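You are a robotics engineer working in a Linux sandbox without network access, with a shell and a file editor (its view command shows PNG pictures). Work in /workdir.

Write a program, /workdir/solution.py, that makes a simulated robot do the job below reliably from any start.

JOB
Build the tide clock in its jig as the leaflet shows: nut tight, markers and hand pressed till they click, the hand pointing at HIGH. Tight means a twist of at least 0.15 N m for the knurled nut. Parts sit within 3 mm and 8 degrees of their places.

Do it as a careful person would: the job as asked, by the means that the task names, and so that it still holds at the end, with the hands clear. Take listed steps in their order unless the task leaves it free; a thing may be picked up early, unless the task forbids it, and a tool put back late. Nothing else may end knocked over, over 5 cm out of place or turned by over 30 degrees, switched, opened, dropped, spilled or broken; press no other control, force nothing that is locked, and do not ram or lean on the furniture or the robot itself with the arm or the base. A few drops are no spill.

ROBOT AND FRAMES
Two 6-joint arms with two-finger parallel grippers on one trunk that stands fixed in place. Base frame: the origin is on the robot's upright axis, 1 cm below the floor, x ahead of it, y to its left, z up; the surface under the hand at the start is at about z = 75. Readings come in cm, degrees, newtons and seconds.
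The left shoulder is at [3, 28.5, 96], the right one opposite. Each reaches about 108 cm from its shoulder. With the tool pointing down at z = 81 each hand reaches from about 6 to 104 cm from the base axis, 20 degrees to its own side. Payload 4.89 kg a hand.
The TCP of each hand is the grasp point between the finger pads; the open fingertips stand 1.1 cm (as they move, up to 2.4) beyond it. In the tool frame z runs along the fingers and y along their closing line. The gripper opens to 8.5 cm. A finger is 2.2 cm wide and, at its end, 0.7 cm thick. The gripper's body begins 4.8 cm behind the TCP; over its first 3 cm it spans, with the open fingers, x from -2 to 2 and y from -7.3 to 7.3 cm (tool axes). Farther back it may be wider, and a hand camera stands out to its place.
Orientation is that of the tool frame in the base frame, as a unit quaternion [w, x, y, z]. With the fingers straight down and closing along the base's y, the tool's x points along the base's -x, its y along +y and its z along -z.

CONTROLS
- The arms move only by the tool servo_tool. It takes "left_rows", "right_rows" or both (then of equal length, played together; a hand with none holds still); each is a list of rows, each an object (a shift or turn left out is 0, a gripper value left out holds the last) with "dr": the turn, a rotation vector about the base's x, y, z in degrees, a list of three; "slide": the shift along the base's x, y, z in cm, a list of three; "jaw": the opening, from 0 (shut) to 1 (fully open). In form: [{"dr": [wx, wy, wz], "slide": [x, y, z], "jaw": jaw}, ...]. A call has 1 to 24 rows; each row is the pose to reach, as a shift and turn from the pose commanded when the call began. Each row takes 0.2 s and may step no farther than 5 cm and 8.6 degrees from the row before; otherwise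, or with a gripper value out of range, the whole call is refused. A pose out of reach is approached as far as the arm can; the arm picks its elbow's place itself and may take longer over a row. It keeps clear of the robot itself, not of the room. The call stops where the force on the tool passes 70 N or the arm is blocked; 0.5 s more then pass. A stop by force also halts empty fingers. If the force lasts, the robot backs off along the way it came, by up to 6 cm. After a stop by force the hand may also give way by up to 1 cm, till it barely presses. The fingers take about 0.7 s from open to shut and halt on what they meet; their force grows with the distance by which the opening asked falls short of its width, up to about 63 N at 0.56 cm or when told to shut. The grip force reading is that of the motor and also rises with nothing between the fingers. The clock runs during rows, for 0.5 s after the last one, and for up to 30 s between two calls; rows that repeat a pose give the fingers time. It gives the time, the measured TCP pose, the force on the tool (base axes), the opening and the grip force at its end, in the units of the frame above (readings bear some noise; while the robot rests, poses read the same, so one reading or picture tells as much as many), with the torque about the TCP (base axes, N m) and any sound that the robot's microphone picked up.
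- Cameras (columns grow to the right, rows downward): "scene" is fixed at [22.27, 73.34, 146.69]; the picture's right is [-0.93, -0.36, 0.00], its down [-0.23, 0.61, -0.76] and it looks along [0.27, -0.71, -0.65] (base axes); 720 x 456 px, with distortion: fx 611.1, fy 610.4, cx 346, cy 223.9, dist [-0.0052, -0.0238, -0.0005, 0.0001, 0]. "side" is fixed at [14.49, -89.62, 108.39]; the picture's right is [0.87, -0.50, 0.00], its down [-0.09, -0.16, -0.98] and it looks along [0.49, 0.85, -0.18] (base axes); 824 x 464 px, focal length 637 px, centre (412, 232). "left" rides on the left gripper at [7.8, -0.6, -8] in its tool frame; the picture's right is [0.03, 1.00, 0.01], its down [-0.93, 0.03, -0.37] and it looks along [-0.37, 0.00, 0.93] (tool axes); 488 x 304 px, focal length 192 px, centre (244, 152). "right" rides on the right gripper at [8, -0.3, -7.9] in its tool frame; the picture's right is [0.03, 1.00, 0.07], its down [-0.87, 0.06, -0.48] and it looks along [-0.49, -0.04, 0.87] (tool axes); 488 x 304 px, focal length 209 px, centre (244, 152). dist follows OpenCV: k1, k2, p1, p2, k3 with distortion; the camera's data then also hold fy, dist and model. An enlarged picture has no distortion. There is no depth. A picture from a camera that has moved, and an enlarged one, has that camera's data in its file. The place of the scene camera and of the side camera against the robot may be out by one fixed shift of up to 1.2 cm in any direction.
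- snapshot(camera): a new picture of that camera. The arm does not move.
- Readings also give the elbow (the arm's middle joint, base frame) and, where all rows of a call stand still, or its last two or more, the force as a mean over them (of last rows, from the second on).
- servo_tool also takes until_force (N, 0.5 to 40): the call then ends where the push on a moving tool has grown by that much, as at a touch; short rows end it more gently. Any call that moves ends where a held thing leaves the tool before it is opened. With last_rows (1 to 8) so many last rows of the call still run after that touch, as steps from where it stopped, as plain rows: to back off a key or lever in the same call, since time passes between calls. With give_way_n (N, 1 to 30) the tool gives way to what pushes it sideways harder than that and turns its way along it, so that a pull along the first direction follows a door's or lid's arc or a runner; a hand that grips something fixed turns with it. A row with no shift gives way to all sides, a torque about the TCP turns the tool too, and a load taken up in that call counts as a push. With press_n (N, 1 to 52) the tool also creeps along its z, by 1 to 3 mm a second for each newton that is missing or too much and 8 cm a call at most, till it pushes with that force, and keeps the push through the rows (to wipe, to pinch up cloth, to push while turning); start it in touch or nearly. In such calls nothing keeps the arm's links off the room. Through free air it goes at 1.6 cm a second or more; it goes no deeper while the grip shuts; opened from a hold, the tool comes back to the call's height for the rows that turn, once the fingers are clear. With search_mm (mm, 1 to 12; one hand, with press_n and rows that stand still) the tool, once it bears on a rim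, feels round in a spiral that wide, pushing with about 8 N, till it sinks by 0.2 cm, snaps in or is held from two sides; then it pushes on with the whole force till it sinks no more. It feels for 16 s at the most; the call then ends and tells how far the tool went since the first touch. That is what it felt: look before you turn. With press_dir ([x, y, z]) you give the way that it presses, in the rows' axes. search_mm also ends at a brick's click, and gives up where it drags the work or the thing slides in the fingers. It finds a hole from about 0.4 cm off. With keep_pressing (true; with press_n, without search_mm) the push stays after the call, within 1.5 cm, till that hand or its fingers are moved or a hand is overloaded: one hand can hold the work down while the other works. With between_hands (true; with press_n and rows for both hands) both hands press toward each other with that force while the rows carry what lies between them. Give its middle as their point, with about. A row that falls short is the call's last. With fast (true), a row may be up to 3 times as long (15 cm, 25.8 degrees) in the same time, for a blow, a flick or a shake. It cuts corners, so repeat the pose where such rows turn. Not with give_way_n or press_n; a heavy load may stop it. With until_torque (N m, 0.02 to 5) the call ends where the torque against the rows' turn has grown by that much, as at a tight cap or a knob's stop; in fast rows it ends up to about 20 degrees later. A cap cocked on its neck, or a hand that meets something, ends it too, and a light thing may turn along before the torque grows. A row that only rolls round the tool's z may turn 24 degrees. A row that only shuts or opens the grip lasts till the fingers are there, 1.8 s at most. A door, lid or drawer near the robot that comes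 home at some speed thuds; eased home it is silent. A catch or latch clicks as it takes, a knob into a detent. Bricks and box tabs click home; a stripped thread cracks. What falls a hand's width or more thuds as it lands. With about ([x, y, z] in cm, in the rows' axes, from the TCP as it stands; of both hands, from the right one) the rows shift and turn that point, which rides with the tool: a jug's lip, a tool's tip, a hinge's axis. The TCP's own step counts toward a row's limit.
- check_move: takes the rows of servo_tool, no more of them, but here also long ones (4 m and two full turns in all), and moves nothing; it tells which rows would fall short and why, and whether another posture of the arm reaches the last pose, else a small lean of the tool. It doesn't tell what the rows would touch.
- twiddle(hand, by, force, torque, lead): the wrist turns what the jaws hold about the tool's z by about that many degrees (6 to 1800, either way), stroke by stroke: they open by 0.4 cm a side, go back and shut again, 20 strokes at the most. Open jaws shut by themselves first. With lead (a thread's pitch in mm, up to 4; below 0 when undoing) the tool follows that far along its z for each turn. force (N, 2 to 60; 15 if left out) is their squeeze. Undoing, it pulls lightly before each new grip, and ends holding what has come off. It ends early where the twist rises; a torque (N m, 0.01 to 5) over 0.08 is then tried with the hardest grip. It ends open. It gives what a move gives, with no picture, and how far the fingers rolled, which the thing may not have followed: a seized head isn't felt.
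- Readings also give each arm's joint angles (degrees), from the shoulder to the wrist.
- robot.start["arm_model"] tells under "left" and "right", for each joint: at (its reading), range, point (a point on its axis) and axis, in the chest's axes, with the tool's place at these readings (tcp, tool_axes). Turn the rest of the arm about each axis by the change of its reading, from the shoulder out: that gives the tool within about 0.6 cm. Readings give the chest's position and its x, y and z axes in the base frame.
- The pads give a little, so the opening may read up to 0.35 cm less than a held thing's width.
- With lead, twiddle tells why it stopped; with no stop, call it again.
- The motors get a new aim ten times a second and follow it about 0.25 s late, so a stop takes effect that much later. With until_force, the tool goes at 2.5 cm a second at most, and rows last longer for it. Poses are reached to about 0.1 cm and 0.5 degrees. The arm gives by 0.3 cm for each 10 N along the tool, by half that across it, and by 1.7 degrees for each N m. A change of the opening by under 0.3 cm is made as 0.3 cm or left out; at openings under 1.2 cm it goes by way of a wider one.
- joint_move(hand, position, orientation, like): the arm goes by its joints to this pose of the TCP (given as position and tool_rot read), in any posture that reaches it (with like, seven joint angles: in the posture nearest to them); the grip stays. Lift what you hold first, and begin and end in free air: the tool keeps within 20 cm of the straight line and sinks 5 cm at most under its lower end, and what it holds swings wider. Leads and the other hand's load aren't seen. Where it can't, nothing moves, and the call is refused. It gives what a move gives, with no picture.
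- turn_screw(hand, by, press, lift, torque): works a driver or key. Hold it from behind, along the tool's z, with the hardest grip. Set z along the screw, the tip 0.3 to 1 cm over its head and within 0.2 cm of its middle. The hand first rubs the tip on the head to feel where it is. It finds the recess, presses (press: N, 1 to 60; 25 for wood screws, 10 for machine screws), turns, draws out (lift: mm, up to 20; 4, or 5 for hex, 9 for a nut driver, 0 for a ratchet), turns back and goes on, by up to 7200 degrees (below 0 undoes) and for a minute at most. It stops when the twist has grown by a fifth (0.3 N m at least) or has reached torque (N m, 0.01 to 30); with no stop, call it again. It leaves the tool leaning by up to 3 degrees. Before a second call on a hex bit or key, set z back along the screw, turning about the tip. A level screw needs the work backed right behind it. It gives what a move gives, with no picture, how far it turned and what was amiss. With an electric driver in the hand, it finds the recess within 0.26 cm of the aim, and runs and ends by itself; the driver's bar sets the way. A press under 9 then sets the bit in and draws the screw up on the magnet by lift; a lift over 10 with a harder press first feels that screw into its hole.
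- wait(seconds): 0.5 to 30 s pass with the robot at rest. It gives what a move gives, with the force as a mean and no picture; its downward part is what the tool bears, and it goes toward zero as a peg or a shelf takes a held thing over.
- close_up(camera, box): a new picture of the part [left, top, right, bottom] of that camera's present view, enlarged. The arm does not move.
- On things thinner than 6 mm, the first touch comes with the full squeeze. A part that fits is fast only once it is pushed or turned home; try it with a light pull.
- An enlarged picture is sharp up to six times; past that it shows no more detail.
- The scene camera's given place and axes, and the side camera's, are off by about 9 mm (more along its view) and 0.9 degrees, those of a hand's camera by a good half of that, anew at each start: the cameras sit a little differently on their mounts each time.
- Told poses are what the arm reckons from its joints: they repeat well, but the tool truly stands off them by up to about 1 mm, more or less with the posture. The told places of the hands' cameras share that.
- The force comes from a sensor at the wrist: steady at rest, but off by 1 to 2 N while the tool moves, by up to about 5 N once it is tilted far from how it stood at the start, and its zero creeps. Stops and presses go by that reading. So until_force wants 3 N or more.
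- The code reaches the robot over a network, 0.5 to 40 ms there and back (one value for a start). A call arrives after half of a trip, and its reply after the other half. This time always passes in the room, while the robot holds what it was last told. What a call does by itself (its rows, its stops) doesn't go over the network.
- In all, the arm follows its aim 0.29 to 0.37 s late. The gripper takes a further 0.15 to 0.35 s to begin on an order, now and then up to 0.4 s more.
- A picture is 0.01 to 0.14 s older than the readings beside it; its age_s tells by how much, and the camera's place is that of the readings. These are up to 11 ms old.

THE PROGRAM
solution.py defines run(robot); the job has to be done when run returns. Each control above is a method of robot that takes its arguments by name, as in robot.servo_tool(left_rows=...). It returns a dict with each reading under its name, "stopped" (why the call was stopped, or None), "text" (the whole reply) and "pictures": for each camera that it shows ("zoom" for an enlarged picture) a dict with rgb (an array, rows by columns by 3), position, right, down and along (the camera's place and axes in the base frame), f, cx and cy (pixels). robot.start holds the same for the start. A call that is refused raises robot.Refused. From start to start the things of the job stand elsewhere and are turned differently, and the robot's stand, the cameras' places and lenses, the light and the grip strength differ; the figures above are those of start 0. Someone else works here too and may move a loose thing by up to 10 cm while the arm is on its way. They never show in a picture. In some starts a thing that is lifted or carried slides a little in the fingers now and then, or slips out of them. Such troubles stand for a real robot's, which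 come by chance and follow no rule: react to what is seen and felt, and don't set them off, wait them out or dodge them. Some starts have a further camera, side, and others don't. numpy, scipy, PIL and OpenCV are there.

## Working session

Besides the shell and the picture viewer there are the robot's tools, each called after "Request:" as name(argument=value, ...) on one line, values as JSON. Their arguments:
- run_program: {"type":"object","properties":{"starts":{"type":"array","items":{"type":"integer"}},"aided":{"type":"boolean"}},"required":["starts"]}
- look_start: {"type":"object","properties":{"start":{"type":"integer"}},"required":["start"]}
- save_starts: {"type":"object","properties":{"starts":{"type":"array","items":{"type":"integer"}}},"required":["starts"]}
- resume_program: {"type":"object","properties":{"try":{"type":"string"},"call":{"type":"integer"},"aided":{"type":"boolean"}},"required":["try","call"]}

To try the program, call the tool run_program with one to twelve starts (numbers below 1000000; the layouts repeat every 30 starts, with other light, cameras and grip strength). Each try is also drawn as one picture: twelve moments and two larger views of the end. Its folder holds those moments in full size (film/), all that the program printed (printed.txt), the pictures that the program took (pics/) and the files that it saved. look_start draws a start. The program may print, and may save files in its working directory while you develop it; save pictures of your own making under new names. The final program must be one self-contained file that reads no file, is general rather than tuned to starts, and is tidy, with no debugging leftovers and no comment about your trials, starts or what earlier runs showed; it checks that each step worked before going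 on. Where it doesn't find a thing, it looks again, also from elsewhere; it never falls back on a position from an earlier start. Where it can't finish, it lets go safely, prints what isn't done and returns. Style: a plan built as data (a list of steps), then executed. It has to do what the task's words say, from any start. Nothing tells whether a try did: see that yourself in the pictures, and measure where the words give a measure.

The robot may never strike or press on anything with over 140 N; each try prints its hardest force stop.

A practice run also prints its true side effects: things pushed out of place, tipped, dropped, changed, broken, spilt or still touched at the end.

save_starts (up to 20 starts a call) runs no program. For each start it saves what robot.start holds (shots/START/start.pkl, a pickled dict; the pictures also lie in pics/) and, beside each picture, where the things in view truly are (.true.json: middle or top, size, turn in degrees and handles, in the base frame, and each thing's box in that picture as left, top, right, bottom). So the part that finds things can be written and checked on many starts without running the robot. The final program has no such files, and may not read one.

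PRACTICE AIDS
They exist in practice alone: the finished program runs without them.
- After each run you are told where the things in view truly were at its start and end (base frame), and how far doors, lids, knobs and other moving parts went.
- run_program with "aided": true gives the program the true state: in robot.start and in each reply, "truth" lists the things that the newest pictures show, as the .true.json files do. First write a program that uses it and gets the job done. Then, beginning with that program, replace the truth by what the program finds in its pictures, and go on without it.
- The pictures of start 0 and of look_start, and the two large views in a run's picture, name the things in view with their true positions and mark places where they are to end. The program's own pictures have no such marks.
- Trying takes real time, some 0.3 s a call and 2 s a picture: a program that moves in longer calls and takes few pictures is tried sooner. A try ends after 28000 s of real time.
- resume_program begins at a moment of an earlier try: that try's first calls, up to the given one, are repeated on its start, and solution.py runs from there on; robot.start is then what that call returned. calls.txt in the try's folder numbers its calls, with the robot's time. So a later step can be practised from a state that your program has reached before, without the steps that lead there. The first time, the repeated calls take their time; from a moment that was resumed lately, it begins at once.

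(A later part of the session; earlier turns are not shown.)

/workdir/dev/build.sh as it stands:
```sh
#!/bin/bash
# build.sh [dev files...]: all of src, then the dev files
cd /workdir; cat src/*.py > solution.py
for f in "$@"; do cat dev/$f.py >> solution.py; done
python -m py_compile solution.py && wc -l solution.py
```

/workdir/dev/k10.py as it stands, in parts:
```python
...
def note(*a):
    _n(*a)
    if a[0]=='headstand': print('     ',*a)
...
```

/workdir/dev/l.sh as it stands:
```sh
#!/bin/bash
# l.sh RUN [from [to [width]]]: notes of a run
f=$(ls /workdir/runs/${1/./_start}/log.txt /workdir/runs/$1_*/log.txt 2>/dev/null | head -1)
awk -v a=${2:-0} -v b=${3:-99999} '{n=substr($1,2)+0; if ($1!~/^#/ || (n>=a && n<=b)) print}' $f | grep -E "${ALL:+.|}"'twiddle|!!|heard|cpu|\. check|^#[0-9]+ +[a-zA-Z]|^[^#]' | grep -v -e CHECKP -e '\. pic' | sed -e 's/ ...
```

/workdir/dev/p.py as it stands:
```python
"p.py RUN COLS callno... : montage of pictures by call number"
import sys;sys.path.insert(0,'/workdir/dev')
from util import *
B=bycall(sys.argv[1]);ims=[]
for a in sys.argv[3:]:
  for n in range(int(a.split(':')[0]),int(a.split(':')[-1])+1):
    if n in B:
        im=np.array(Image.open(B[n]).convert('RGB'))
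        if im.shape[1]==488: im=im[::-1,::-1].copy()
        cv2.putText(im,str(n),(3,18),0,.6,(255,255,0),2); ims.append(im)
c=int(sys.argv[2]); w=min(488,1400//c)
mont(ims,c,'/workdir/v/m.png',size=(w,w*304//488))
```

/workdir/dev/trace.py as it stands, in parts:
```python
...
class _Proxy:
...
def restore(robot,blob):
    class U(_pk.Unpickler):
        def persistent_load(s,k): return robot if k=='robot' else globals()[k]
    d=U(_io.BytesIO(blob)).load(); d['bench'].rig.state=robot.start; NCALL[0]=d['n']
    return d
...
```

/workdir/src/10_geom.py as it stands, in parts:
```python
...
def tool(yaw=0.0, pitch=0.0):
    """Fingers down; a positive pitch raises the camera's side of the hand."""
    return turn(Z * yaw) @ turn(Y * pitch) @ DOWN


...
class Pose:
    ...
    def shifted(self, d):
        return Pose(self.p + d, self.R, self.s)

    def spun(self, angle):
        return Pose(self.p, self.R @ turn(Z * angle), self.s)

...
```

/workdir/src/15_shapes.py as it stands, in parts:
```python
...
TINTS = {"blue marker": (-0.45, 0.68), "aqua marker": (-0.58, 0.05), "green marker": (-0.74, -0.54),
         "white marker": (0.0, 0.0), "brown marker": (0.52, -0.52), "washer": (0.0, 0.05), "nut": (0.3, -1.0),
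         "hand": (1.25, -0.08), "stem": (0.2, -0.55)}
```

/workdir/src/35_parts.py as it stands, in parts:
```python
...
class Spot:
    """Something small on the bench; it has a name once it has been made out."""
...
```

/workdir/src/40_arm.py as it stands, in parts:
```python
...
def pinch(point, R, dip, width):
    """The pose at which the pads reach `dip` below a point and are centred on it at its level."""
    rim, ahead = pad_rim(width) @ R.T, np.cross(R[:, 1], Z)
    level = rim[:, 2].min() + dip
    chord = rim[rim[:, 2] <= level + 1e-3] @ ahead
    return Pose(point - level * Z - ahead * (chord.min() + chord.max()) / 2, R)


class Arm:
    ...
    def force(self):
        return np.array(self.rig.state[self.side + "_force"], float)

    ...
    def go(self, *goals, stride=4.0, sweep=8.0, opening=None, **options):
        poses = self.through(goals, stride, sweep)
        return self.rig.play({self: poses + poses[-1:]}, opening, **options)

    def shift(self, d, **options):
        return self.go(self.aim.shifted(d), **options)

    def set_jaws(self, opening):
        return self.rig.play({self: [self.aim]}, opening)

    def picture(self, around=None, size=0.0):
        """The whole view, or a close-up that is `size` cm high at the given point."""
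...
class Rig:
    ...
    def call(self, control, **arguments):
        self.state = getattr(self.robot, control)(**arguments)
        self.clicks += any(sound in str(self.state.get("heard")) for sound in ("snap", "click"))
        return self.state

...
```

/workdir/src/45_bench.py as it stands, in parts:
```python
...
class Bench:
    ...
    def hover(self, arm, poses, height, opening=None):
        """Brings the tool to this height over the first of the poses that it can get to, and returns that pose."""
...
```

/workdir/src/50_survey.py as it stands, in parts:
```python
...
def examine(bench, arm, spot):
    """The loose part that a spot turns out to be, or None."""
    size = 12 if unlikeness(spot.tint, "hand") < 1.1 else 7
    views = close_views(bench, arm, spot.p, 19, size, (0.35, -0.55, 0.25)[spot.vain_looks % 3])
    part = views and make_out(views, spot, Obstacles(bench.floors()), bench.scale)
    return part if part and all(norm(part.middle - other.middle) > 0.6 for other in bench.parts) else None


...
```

```bash
cd /workdir/dev && cat x2.py res.sh; ALL=1 ./l.sh 032.64 0 330 150 | grep -v "^ " | head -90
```

```text
def run(robot):
    robot=_Proxy(robot)
    import base64;d=restore(robot,base64.b64decode(_BLOB));b=d['bench'];arm=b.right;arm.aim=arm.pose;b.left.aim=b.left.pose
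    p=np.array([57.81,-15.9,74.3]);W=1.976
    def st(): return f'z{arm.pose.p[2]:.2f} F{arm.force[2]:.1f} w{arm.opening} g{b.rig.state["right_grasp_force"]}'
    for pitch,load,w0,ws in((0,0.5,W+0.1,[]),(0,0.5,W,[]),(0,0.9,W-0.1,[]),(0,1.2,W-0.2,[]),(0,0.3,W+0.45,[W+0.1]),(0,0.3,W+0.35,[W]),(0,1.7,W+0.35,[W-0.1]),(0,1.7,W+0.35,[W-0.3]),(45,0.3,W+0.35,[W]),(45,1.2,W+0.35,[W-0.15]),(8,0.5,W+0.35,[W-0.05])):
        part=examine(b,arm,Spot(p+0.1*Z,np.array(TINTS['washer']),9.0,'washer'))
        p=part.pose.p
        pose=pinch(p,tool(135,pitch),0,W)
        b.hover(arm,[pose],2.0,w0);o=[st()]
        arm.go(pose.shifted(-0.5*Z),stride=0.25,until_force=4);o.append(st())
        arm.shift(-load*Z,stride=0.2);o.append(st())
        for w in ws: arm.set_jaws(w);o.append(st())
        arm.shift((load+0.9)*Z,stride=0.15);o.append(st())
        arm.picture(p,6)
        note('RESULT',pitch,load,round(w0,2),ws,' | '.join(o),str(b.rig.state['stopped'])[-20:])
        arm.shift(-0.5*Z,stride=0.3)
        arm.set_jaws(W+1);arm.shift(4*Z)
#!/bin/bash
# res.sh RUNDIR K [STOP] [extra dev files]: build a program that resumes at step K
cd /workdir; f=$(ls runs/$1/ck_*_$2.pkl | tail -1); dev/build.sh trace full "${@:4}" >/dev/null
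echo "_BLOB='$(base64 -w0 $f)'" >> solution.py; echo "_STOP=${3:-99}" >> solution.py; echo $f
#218 . t306.1 R[ 59.34 -17.86 84.76] F[ 0.6 0.5 -1.2] T[-0.08 0.09 -0.01] w8.51 g0.0 
#221 . t310.3 R[ 58.66 -13.62 84.71] F[ 0.5 -0.8 0. ] T[0.12 0.06 0.02] w8.51 g0.0 
#222 made out washer <[ 57.82 -15.91 74.29] yaw-0.0 tilt0.0> 0.801 [0.03 0.02]
#224 . t313.7 R[ 57.88 -15.96 78.69] F[ 0.2 -0.2 -0.1] T[0.03 0.02 0.01] w2.07 g0.0 
#225 . t316.4 {'until_force': 4} R[ 57.81 -15.92 76.6 ] F[-0.1 -0.1 0.4] T[-0.03 -0.02 0. ] w2.07 g0.2 {'stopped': 'stopped in row 11 (right hand): FO
#226 . t317.9 R[ 57.82 -15.91 76.59] F[-2.7 -0.5 12. ] T[-0.15 0.17 -0.01] w2.11 g1.4 
#227 . t320.7 R[ 57.82 -15.92 77.55] F[ 0.2 0.5 -0.5] T[-0.07 0.03 -0.03] w2.07 g0.0 
#228 RESULT 0 0.500 2.080 [] z78.69 F-0.1 w2.07 g0.0 | z76.60 F0.4 w2.07 g0.2 | z76.59 F12.0 w2.11 g1.4 | z77.55 F-0.5 w2.07 g0.0 None
#229 . t322.0 R[ 57.82 -15.9 77.06] F[-0.1 0. 0.7] T[-0.01 -0.01 0.01] w2.07 g0.1 
#230 . t323.3 R[ 57.82 -15.9 77.06] F[ 0.1 -0.1 0.2] T[0. 0.03 0.01] w3.0 g0.0 
#231 . t324.3 R[ 57.84 -15.93 80.99] F[ 0.7 -0.1 -0.7] T[ 0.04 0.09 -0.01] w3.0 g0.1 
#233 . t327.5 R[ 51.64 -10.09 80.76] F[-1.4 -1.4 -0.6] T[ 0.09 -0.17 0.13] w8.47 g0.1 
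#236 . t330.5 R[ 58.74 -13.63 84.74] F[ 0.1 0.2 -1.2] T[-0.03 0.01 -0.02] w8.47 g0.1 
#237 made out washer <[ 57.82 -15.92 74.26] yaw-0.0 tilt0.0> 0.776 [0.03 0.01]
#239 . t334.0 R[ 57.82 -15.93 78.69] F[-0.1 0.4 -0.2] T[-0.07 0.01 0.01] w2.0 g0.1 
#240 . t336.9 {'until_force': 4} R[ 57.83 -15.91 76.67] F[0.9 0.6 0.7] T[-0.04 0.11 0.02] w2.0 g0.6 {'stopped': 'stopped in row 12 (right hand): FORCE
#241 . t338.4 R[ 57.84 -15.91 76.61] F[-1.9 -1. 12.7] T[-0.02 0.25 0.03] w2.04 g1.3 
#242 . t341.2 R[ 57.8 -15.91 77.57] F[-0.2 0.4 0.2] T[-0.07 -0.02 0. ] w2.04 g0.3 
#243 RESULT 0 0.500 1.980 [] z78.69 F-0.2 w2.0 g0.1 | z76.67 F0.7 w2.0 g0.6 | z76.61 F12.7 w2.04 g1.3 | z77.57 F0.2 w2.04 g0.3 None
#244 . t342.5 R[ 57.8 -15.93 77.07] F[ 0. -0.3 0.1] T[0.04 0.02 0. ] w2.04 g0.8 
#245 . t343.8 R[ 57.8 -15.93 77.07] F[-0.2 -0.4 -0.1] T[ 0.04 -0.02 0. ] w3.0 g0.0 
#246 . t344.9 R[ 57.81 -15.92 81.04] F[-0.4 0.5 -0.6] T[-0.06 -0.05 -0.01] w3.0 g0.0 
#248 . t348.0 R[ 51.63 -10.16 80.69] F[-1.2 -1.3 0. ] T[ 0.12 -0.11 0.12] w8.47 g0.0 
#251 . t351.1 R[ 58.7 -13.62 84.71] F[ 0. 0. -0.1] T[ 0.01 0.01 -0.01] w8.47 g0.1 
#252 made out washer <[ 57.78 -15.92 74.23] yaw-0.1 tilt0.0> 0.772 [0.03 0.01]
#254 . t354.6 R[ 57.8 -15.92 78.6 ] F[ 0.1 -0.1 0.7] T[0.02 0.03 0. ] w1.92 g0.1 
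#255 . t357.0 {'until_force': 4} R[ 57.81 -15.91 76.74] F[-0.6 -0.1 0.8] T[ 0.02 -0.04 0.02] w1.92 g0.1 {'stopped': 'stopped in row 10 (right hand): F
#256 . t358.9 R[ 57.85 -15.89 76.61] F[-3.1 -0.5 17.9] T[-0.05 -0.03 0.02] w1.96 g2.4 
#257 . t362.2 R[ 57.79 -15.92 77.65] F[-0.6 0.1 -0.4] T[-0.01 -0.08 -0.02] w1.92 g0.1 
#258 RESULT 0 0.900 1.880 [] z78.60 F0.7 w1.92 g0.1 | z76.74 F0.8 w1.92 g0.1 | z76.61 F17.9 w1.96 g2.4 | z77.65 F-0.4 w1.92 g0.1 None
#259 . t363.5 R[ 57.78 -15.9 77.16] F[ 0.6 -0.1 0. ] T[0.03 0.1 0.01] w1.92 g0.1 
#260 . t364.7 R[ 57.78 -15.9 77.16] F[0.2 0.2 0. ] T[-0.01 0.03 0. ] w3.03 g0.0 
#261 . t365.8 R[ 57.8 -15.92 81.14] F[0.4 0. 0.1] T[ 0.01 0.06 -0.02] w3.03 g0.0 
#263 . t369.0 R[ 51.56 -10.12 80.74] F[-1.9 -0.1 -0.3] T[-0.04 -0.21 0.09] w8.51 g0.1 
#266 . t372.0 R[ 58.66 -13.65 84.67] F[-0.5 -0.4 0.2] T[ 0.06 -0.04 -0.01] w8.51 g0.0 
#267 made out washer <[ 57.73 -15.94 74.3 ] yaw0.0 tilt0.0> 0.758 [0.03 0.01]
#269 . t375.5 R[ 57.71 -15.93 78.68] F[-0.3 -0.4 -0.1] T[ 0.06 -0.03 0. ] w1.81 g0.1 
#270 . t378.0 {'until_force': 4} R[ 57.71 -15.94 76.81] F[-0.8 0. 0.3] T[ 0.03 -0.12 0.03] w1.81 g0.1 {'stopped': 'stopped in row 10 (right hand): FOR
#271 . t380.3 R[ 57.77 -15.89 76.75] F[-6. 0.6 26.6] T[0.04 0.06 0.02] w1.85 g2.8 
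#272 . t383.9 R[ 57.73 -15.92 77.7 ] F[0. 0.3 0.1] T[-0.03 0. -0.01] w1.81 g0.0 
#273 RESULT 0 1.200 1.780 [] z78.68 F-0.1 w1.81 g0.1 | z76.81 F0.3 w1.81 g0.1 | z76.75 F26.6 w1.85 g2.8 | z77.70 F0.1 w1.81 g0.0 None
#274 . t385.2 R[ 57.73 -15.93 77.22] F[-0.8 0. 1. ] T[ 0. -0.09 0.01] w1.81 g0.2 
#275 . t386.5 R[ 57.73 -15.93 77.22] F[-1. 0. 0.7] T[ 0.01 -0.13 0.02] w3.0 g0.1 
#276 . t387.6 R[ 57.75 -15.93 81.17] F[ 0.4 0.3 -1.1] T[-0.03 0.05 -0.02] w3.0 g0.1 
#278 . t389.5 R[ 51.59 -10.18 80.77] F[-2.4 -0.8 0.1] T[ 0.06 -0.23 0.17] w8.51 g0.0 
#281 . t392.5 R[ 58.61 -13.63 84.76] F[-0.7 0.5 0.1] T[-0.07 -0.1 -0.02] w8.51 g0.1 
#282 made out washer <[ 57.76 -15.93 74.27] yaw-0.0 tilt0.0> 0.728 [0.03 0.01]
#284 . t395.9 R[ 57.79 -15.9 78.65] F[-0.8 -0.3 0.8] T[ 0.04 -0.11 0. ] w2.41 g0.1 
#285 . t398.5 {'until_force': 4} R[ 57.76 -15.91 76.6 ] F[-0.5 -0.4 1. ] T[ 0.07 -0.05 0.02] w2.41 g0.1 {'stopped': 'stopped in row 10 (right hand): F
#286 . t399.8 R[ 57.77 -15.91 76.59] F[-2.1 -1.5 7.8] T[0.09 0.03 0.01] w2.41 g0.7 
#287 . t405.4 R[ 57.8 -15.88 76.71] F[-1.7 -0.7 9.5] T[0.03 0.01 0.02] w1.92 g0.3 
#288 . t408.1 R[ 57.7 -15.92 77.47] F[ 0.1 -0.1 -0.1] T[0. 0.01 0. ] w1.92 g0.0 
#289 RESULT 0 0.300 2.430 [2.076] z78.65 F0.8 w2.41 g0.1 | z76.60 F1.0 w2.41 g0.1 | z76.59 F7.8 w2.41 g0.7 | z76.71 F9.5 w1.92 g0.3 | z77.47 F-0.1 w1.
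#290 . t409.4 R[ 57.72 -15.91 77. ] F[-0.7 -0.3 -0.3] T[ 0.05 -0.09 0. ] w1.92 g0.1 
#291 . t410.7 R[ 57.72 -15.91 77. ] F[-0.6 -0.1 -0.1] T[ 0.01 -0.1 0. ] w3.0 g0.0 
#292 . t411.8 R[ 57.72 -15.92 80.97] F[ 0.4 -0.1 -0.1] T[0.03 0.06 0. ] w3.0 g0.0 
#294 . t414.9 R[ 51.59 -10.15 80.79] F[-1.9 -1.3 0.3] T[ 0.14 -0.17 0.16] w8.51 g0.0 
#297 . t417.9 R[ 58.63 -13.7 84.75] F[0. 0.7 0.2] T[-0.09 0. -0.03] w8.51 g0.1 
#298 made out washer <[ 57.8 -15.92 74.17] yaw-0.3 tilt9.9> 0.794 [0.03 0.02]
#300 . t421.3 R[ 57.79 -15.89 78.54] F[0. 0. 0.3] T[ 0. -0.01 0.01] w2.29 g0.1 
#301 . t423.8 {'until_force': 4} R[ 57.81 -15.95 76.61] F[-0.2 0.2 1.4] T[-0.04 -0.02 0.03] w2.29 g0.0 {'stopped': 'stopped in row 10 (right hand): FO
#302 . t425.1 R[ 57.81 -15.95 76.61] F[-2.3 -0.2 7.9] T[-0.08 -0.01 0.01] w2.29 g0.4 
#303 !! . t426.2 R[ 57.84 -15.9 76.82] F[-3.1 0.6 7.3] T[-0.11 0.04 -0.03] w1.0 g0.2 {'stopped': 'stopped in row 1 (right hand): the force on the tool
#304 !! . t428.9 R[ 57.88 -15.91 77.82] F[-0.8 -0.2 -0.8] T[ 0.03 -0.11 -0.01] w2.04 g0.0 {'stops so far': '1, the hardest at 70 N'}
#305 RESULT 0 0.300 2.330 [1.976] z78.54 F0.3 w2.29 g0.1 | z76.61 F1.4 w2.29 g0.0 | z76.61 F7.9 w2.29 g0.4 | z76.82 F7.3 w1.0 g0.2 | z77.82 F-0.8 w2.0
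#306 !! . t430.2 R[ 57.91 -15.9 77.36] F[-0.2 0.7 0.2] T[-0.1 -0.03 -0.01] w2.0 g0.1 {'stops so far': '1, the hardest at 70 N'}
#307 !! . t431.5 R[ 57.91 -15.9 77.36] F[-0.4 0.6 0.2] T[-0.09 -0.04 -0.01] w3.0 g0.1 {'stops so far': '1, the hardest at 70 N'}
#308 !! . t432.5 R[ 57.9 -15.93 81.35] F[-0.7 0.6 -1. ] T[-0.1 -0.09 -0.01] w3.0 g0.1 {'stops so far': '1, the hardest at 70 N'}
#310 !! . t434.5 R[ 51.68 -10.15 80.5 ] F[-1.9 -0.8 -0.6] T[ 0.02 -0.24 0.11] w8.51 g0.1 {'stops so far': '1, the hardest at 70 N'}
#313 !! . t437.5 R[ 58.7 -13.65 84.43] F[-1.6 -0.4 -1. ] T[ 0.08 -0.24 -0.02] w8.51 g0.2 {'stops so far': '1, the hardest at 70 N'}
#314 made out washer <[ 57.74 -15.96 74.26] yaw0.0 tilt0.0> 0.810 [0.03 0.01]
#316 !! . t440.9 R[ 57.75 -15.93 78.63] F[-0.5 0.2 0.9] T[-0.03 -0.07 0. ] w2.33 g0.0 {'stops so far': '1, the hardest at 70 N'}
#317 !! . t443.5 {'until_force': 4} R[ 57.73 -15.93 76.6 ] F[-1.1 0.9 1. ] T[-0.14 -0.16 -0.02] w2.33 g0.1 {'stopped': 'stopped in row 10 (right hand)
#318 !! . t446.8 R[ 57.77 -15.91 76.59] F[-12. -0.9 42.2] T[-0.07 0.25 -0.03] w2.26 g7.3 {'stops so far': '1, the hardest at 70 N'}
#319 !! . t447.9 R[ 57.83 -15.91 76.74] F[-9. -2.2 45.5] T[-0.2 0.32 0. ] w1.7 g6.7 {'stops so far': '1, the hardest at 70 N'}
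#320 !! . t451.3 R[ 57.71 -15.99 77.13] F[0.1 0.7 0.2] T[-0.12 0.01 -0.02] w2.0 g1.3 {'stopped': 'stopped in row 16 (right hand): the held thing left 
#321 RESULT 0 1.700 2.330 [1.876] z78.63 F0.9 w2.33 g0.0 | z76.60 F1.0 w2.33 g0.1 | z76.59 F42.2 w2.26 g7.3 | z76.74 F45.5 w1.7 g6.7 | z77.13 F0.2 w2.
#322 !! . t452.6 R[ 57.75 -15.93 76.78] F[0.4 1.2 2.9] T[-0.11 -0.05 0. ] w1.96 g0.1 {'stops so far': '1, the hardest at 70 N'}
#323 !! . t453.9 R[ 57.65 -16. 76.61] F[-0.1 0.6 0.3] T[-0.07 -0.01 -0.02] w2.96 g0.2 {'stops so far': '1, the hardest at 70 N'}
#324 !! . t455.0 R[ 57.7 -15.98 80.67] F[-0.9 0.6 0.1] T[-0.06 -0.14 0.01] w2.96 g0.0 {'stops so far': '1, the hardest at 70 N'}
#326 !! . t457.4 R[ 51.54 -10.12 80.72] F[-1.6 -0.4 1.1] T[ 0.07 -0.1 0.11] w8.51 g0.1 {'stops so far': '1, the hardest at 70 N'}
#329 !! . t460.4 R[ 58.58 -13.69 84.71] F[-0.6 0.3 0.7] T[-0.05 -0.09 -0.01] w8.51 g0.0 {'stops so far': '1, the hardest at 70 N'}
#330 made out washer <[ 57.74 -15.93 74.26] yaw-0.0 tilt0.0> 0.784 [0.03 0.02]
```

```bash
cd /workdir/dev && cat > x3.py <<'EOF'

def run(robot):
    robot=_Proxy(robot)
    import base64;d=restore(robot,base64.b64decode(_BLOB));b=d['bench'];arm=b.right;arm.aim=arm.pose;b.left.aim=b.left.pose
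    p=np.array([57.81,-15.9,74.3]);W=1.976
    def st(): return f'z{arm.pose.p[2]:.2f} F{arm.force[2]:.1f} w{arm.opening} g{b.rig.state["right_grasp_force"]}'
    for pitch,load,w0,tw in((0,0.4,2.01,0),(0,0.4,1.98,0),(0,0.4,1.95,0),(0,0.4,1.92,0),(0,0.0,2.6,2),(0,0.0,2.6,6),(40,0.4,1.98,0),(40,0.4,1.93,0),(0,0.4,1.97,0)):
        part=examine(b,arm,Spot(p+0.1*Z,np.array(TINTS['washer']),9.0,'washer'))
        p=part.pose.p
        pose=pinch(p,tool(135,pitch),0,W)
        b.hover(arm,[pose],2.0,w0);o=[st()]
        arm.go(pose.shifted(-0.5*Z),stride=0.25,until_force=4);o.append(st())
        if load: arm.shift(-load*Z,stride=0.2);o.append(st())
        if tw:
            r=b.rig.call('twiddle',hand='right',by=-200,force=tw);arm.aim=arm.pose;o.append(st());note(r['text'][:300].replace('\n',' '))
        arm.shift((load+1.2)*Z,stride=0.15);o.append(st())
        a=arm.aim
        arm.go(a.shifted(-2*X).spun(20),a.shifted(-2*Y+1*Z).spun(-20),a);o.append(st())
        arm.picture(p,6)
        note('RESULT',pitch,load,round(w0,2),tw,' | '.join(o),str(b.rig.state['stopped'])[-20:])
        arm.shift(-0.9*Z,stride=0.3)
        arm.set_jaws(W+1);arm.shift(4*Z)
EOF
./res.sh 030_start64 3 99 x3
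```

```text
runs/030_start64/ck_216_3.pkl
```

Request:
resume_program(try="030_start64", call=237)

```text
start 64: the program ran to its end; ended at 532 s after 144 calls; force stops 0; side effects: none; picture: runs/034_start64/film.png
truly, at the start (base frame, cm): clock movement middle [46.4, -4.8, 76.6], turned -8.0 degrees; tide dial middle [60.8, 15.0, 79.1], turned -41.0 degrees; dial washer middle [56.0, -22.7, 75.7], turned 17.0 degrees; sea glass marker middle [68.8, -32.0, 75.9], turned 138.0 degrees; sea glass marker middle [70.8, -22.5, 75.9], turned -167.0 degrees; sea glass marker middle [84.4, -28.2, 75.0], turned -42.0 degrees; sea glass marker middle [62.1, -43.4, 75.0], turned 36.0 degrees; sea glass marker middle [62.1, -25.0, 75.9], turned 42.0 degrees; sea glass marker middle [67.6, -27.8, 75.9], turned -10.0 degrees; sea glass marker middle [66.5, -23.7, 75.9], turned 158.0 degrees; sea glass marker middle [72.0, -26.6, 75.9], turned 77.0 degrees; sea glass marker middle [65.5, -12.0, 75.0], turned -83.0 degrees; sea glass marker middle [61.0, -20.8, 75.9], turned 165.0 degrees; sea glass marker middle [58.3, -32.3, 75.4], turned 48.0 degrees; sea glass marker middle [69.6, -18.3, 75.9], turned 152.0 degrees; knurled nut middle [47.6, -24.1, 74.6], turned 17.0 degrees
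truly, at the end (base frame, cm): clock movement middle [61.9, -0.3, 77.7], turned -87.0 degrees; tide dial middle [60.8, -0.4, 77.5], turned -87.0 degrees; dial washer middle [57.8, -16.1, 74.3], turned 36.0 degrees; sea glass marker middle [68.8, -32.0, 75.9], turned 138.0 degrees; sea glass marker middle [70.8, -22.5, 75.9], turned -167.0 degrees; sea glass marker middle [84.4, -28.2, 75.0], turned -42.0 degrees; sea glass marker middle [62.1, -43.4, 75.0], turned 36.0 degrees; sea glass marker middle [62.1, -25.0, 75.9], turned 42.0 degrees; sea glass marker middle [67.6, -27.8, 75.9], turned -10.0 degrees; sea glass marker middle [66.5, -23.7, 75.9], turned 158.0 degrees; sea glass marker middle [72.0, -26.6, 75.9], turned 77.0 degrees; sea glass marker middle [65.5, -12.0, 75.0], turned -83.0 degrees; sea glass marker middle [61.0, -20.8, 75.9], turned 165.0 degrees; sea glass marker middle [59.0, -31.6, 75.4], turned 45.0 degrees; sea glass marker middle [69.6, -18.3, 75.9], turned 152.0 degrees; knurled nut middle [47.6, -24.1, 74.6], turned 17.0 degrees
```

```bash
cd /workdir/dev && ./l.sh 034.64 0 9999 330 | grep -v "made out"; python p.py 034.64 5 $(grep RESULT ../runs/034_start64/log.txt | cut -d' ' -f1 | tr -d '#')
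```

```text
#229 RESULT 0 0.400 2.010 0 z78.71 F-0.6 w2.0 g0.0 | z76.65 F0.7 w2.0 g0.2 | z76.60 F8.9 w2.04 g1.1 | z77.89 F0.0 w2.0 g0.1 | z77.88 F0.0 w2.0 g0.0 None
#245 RESULT 0 0.400 1.980 0 z78.66 F0.5 w2.0 g0.1 | z76.63 F0.5 w2.04 g1.2 | z76.62 F9.8 w2.04 g0.8 | z77.81 F-0.6 w2.04 g0.9 | z77.80 F0.8 w2.04 g1.3 None
#261 RESULT 0 0.400 1.950 0 z78.60 F0.3 w2.0 g0.1 | z76.70 F1.2 w2.0 g1.0 | z76.63 F8.7 w2.0 g1.0 | z77.83 F0.0 w2.04 g1.5 | z77.87 F0.6 w2.04 g0.9 None
#277 RESULT 0 0.400 1.920 0 z78.63 F0.9 w1.89 g0.0 | z76.76 F1.2 w1.89 g0.1 | z76.72 F8.8 w1.89 g0.8 | z77.97 F-0.7 w1.89 g0.0 | z78.00 F-0.1 w1.89 g0.0 None
#290 . t412.2 twiddle {'hand': 'right', 'by': -200, 'force': 2} R[ 57.65 -15.93 76.78] F[-0.3 -0.5 1.1] T[ 0.08 -0.05 0.01] w0.0 g56.7 {'stopped': 'the grip shut on nothing', 'fingers rolled': 0.0, 'strokes': 0}
#290 time_s: 412.2 left_position: [40.02, 70.02, 114.0] left_tool_rot: [-0.001, -0.258, 0.966, 0.0] left_force: [0.2, 0.0, 0.1] left_mean force: [0.09, 0.07, 0.0] left_ft_torque: [-0.02, 0.0, -0.05] left_width: 8.51 left_grasp_force: 0.1 left_joint angles: [-57.1, -9.7, 0.0, 99.2, 89.4, 90.0, -27.2] left
#293 RESULT 0 0.000 2.600 2 z78.67 F0.6 w2.59 g0.0 | z76.60 F0.8 w2.59 g0.1 | z76.78 F1.1 w0.0 g56.7 | z78.02 F-0.1 w0.0 g56.5 | z77.98 F0.6 w0.0 g56.5 None
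#306 . t451.4 twiddle {'hand': 'right', 'by': -200, 'force': 6} R[ 57.64 -15.99 76.84] F[0. 0.7 0.8] T[-0.08 0.01 0. ] w0.0 g57.8 {'stopped': 'the grip shut on nothing', 'fingers rolled': -8.0, 'strokes': 1}
#306 time_s: 451.4 left_position: [40.03, 70.01, 114.0] left_tool_rot: [-0.001, -0.258, 0.966, 0.0] left_force: [0.5, 0.2, 0.2] left_mean force: [0.28, 0.41, 0.01] left_ft_torque: [-0.01, 0.06, -0.05] left_width: 8.51 left_grasp_force: 0.1 left_joint angles: [-57.1, -9.7, 0.0, 99.2, 89.4, 90.0, -27.2] le
#309 RESULT 0 0.000 2.600 6 z78.62 F0.7 w2.63 g0.1 | z76.59 F1.1 w2.63 g0.0 | z76.84 F0.8 w0.0 g57.8 | z78.01 F0.1 w0.0 g57.1 | z78.00 F1.3 w0.0 g58.1 None
#325 RESULT 40 0.400 1.980 0 z78.66 F0.2 w1.96 g0.0 | z76.78 F0.9 w1.96 g0.5 | z76.77 F10.3 w1.96 g0.6 | z77.95 F-1.4 w1.96 g0.1 | z77.94 F0.2 w1.96 g0.0 None
#341 RESULT 40 0.400 1.930 0 z78.75 F0.3 w1.96 g0.0 | z76.75 F0.7 w1.96 g0.2 | z76.74 F10.1 w2.0 g1.3 | z77.93 F-0.8 w1.96 g0.2 | z77.98 F-0.3 w1.96 g0.1 None
#357 RESULT 0 0.400 1.970 0 z78.68 F0.2 w1.96 g0.0 | z76.72 F2.9 w2.0 g0.8 | z76.67 F9.4 w2.0 g1.8 | z77.92 F0.0 w1.96 g0.1 | z77.91 F0.0 w1.96 g0.0 None
```

View /workdir/v/m.png

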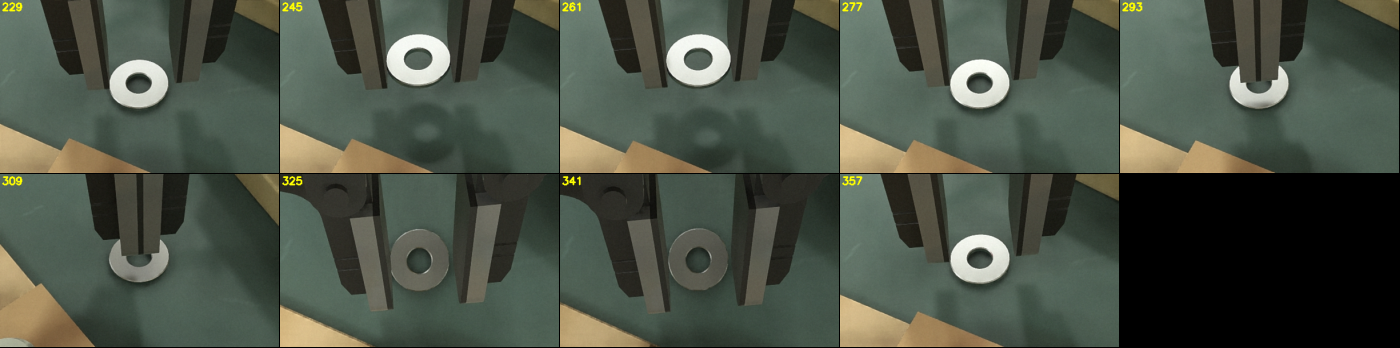

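```bash
cd /workdir && ls && wc -l src/*.py && cat dev/build.sh dev/final.py dev/stress.py
```

```text
__pycache__
dev
pics
runs
shots
solution.py
src
src_bak029
start0
v
    22 src/00_head.py
   116 src/10_geom.py
    71 src/15_shapes.py
   261 src/20_view.py
   213 src/30_find.py
   220 src/35_parts.py
   211 src/40_arm.py
   183 src/45_bench.py
   302 src/50_survey.py
   322 src/60_handle.py
   168 src/65_dial.py
   249 src/70_job.py
    22 src/80_run.py
  2360 total
#!/bin/bash
# build.sh [dev files...]: all of src, then the dev files
cd /workdir; cat src/*.py > solution.py
for f in "$@"; do cat dev/$f.py >> solution.py; done
python -m py_compile solution.py && wc -l solution.py
"""Builds solution.py from src without the note() statements, and lints it."""
import ast,glob,re,collections,builtins
src=''.join(open(f).read() for f in sorted(glob.glob('/workdir/src/*.py')))
drop=set()
for n in ast.walk(ast.parse(src)):
    if isinstance(n,ast.Expr) and isinstance(n.value,ast.Call) and getattr(n.value.func,'id','')=='note': drop|=set(range(n.lineno,n.end_lineno+1))
out=''.join(l for i,l in enumerate(src.splitlines(True),1) if i not in drop)
open('/workdir/solution.py','w').write(out)
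t=ast.parse(out)
for i,l in enumerate(out.split('\n'),1):
    if len(l)>120 or l!=l.rstrip(): print('long/trailing',i)
words=collections.Counter(re.findall(r'[A-Za-z_]\w*',out))
defined=set(dir(builtins))
for n in ast.walk(t):
    if isinstance(n,(ast.FunctionDef,ast.ClassDef)):
        defined.add(n.name)
        if words[n.name]<2 and n.name!='run': print('unused def',n.name)
    if isinstance(n,ast.Name) and isinstance(n.ctx,ast.Store): defined.add(n.id)
    if isinstance(n,ast.arg): defined.add(n.arg)
    if isinstance(n,ast.alias): defined.add(n.asname or n.name)
    if isinstance(n,ast.ExceptHandler): defined.add(n.name)
    if isinstance(n,ast.FunctionDef):
        st={m.id for m in ast.walk(n) if isinstance(m,ast.Name) and isinstance(m.ctx,ast.Store)}|{a.arg for a in n.args.args}
        ld={m.id for m in ast.walk(n) if isinstance(m,ast.Name) and isinstance(m.ctx,ast.Load)}
        if st-ld-{'_','self'}: print('unused local',n.name,st-ld-{'_','self'})
loads={m.id for m in ast.walk(t) if isinstance(m,ast.Name) and isinstance(m.ctx,ast.Load)}
attrs={m.attr for m in ast.walk(t) if isinstance(m,ast.Attribute) and isinstance(m.ctx,ast.Load)}
print('undefined',loads-defined)
for n in t.body:
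    if isinstance(n,ast.Assign): print(*[f'unused const {m.id}\n' for g in n.targets for m in ast.walk(g) if isinstance(m,ast.Name) and m.id not in loads],end='')
    if isinstance(n,ast.FunctionDef) and n.name not in loads: print('unused',n.name)
    if isinstance(n,ast.ClassDef): print(*[f'unused method {m.name}\n' for m in n.body if isinstance(m,ast.FunctionDef) and m.name not in attrs and m.name[0]!='_'],end='')
print({m.attr for m in ast.walk(t) if isinstance(m,ast.Attribute) and isinstance(m.ctx,ast.Store)}-attrs, out.count('\n'),'lines')

# ---- dev stress: emulate drops and slides
import sys as _sys
_RNG=[None]; _DONE=set()
def _rng(bench):
    if _RNG[0] is None: _RNG[0]=np.random.default_rng(int(abs(bench.jig.p[0])*1000))
    return _RNG[0]
_DROPS={'nut':(0.3,1.0),'white marker':(0.85,1.0),'hand':(0.1,1.0),'brown marker':(0.1,0.9),'green marker':(0.6,1.0)}
_SLID={'blue marker','aqua marker','green marker','hand','nut','movement'}
_hover=Bench.hover
def _hover2(self,arm,poses,height,opening=None):
    p=arm.held
    if p and p.name in _DROPS and p.name not in _DONE and _sys._getframe(1).f_code.co_name=='bring':
        _DONE.add(p.name)
        goal=poses[0].shifted(height*Z)
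        corners=next(self.route(arm,goal,arm.opening))
        way=arm.through(corners,2.0)
        f=_rng(self).uniform(*_DROPS[p.name])
        way=way[:max(1,int(f*len(way)))]
        self.rig.play({arm:way+way[-1:]})
        w=arm.opening
        arm.set_jaws(w+0.7);arm.set_jaws(w-0.5)
        note('DROPPED',p.name,f,arm.pose)
        raise Setback('dropped')
    return _hover(self,arm,poses,height,opening)
Bench.hover=_hover2
_take=take;_stands=stands_there
def take(bench,part,grasp):
    global stands_there
    if part.name in _SLID and grasp.onward and _rng(bench).random()<0.6:
        s=_rng(bench).uniform(0.3,0.52)
        note('SLIDE',part.name,s)
        part.pose=part.pose.shifted(s*Z);grasp=grasp._replace(pose=grasp.pose.shifted(s*Z))
        stands_there=lambda *a:True
    try: return _take(bench,part,grasp)
    finally: stands_there=_stands
```

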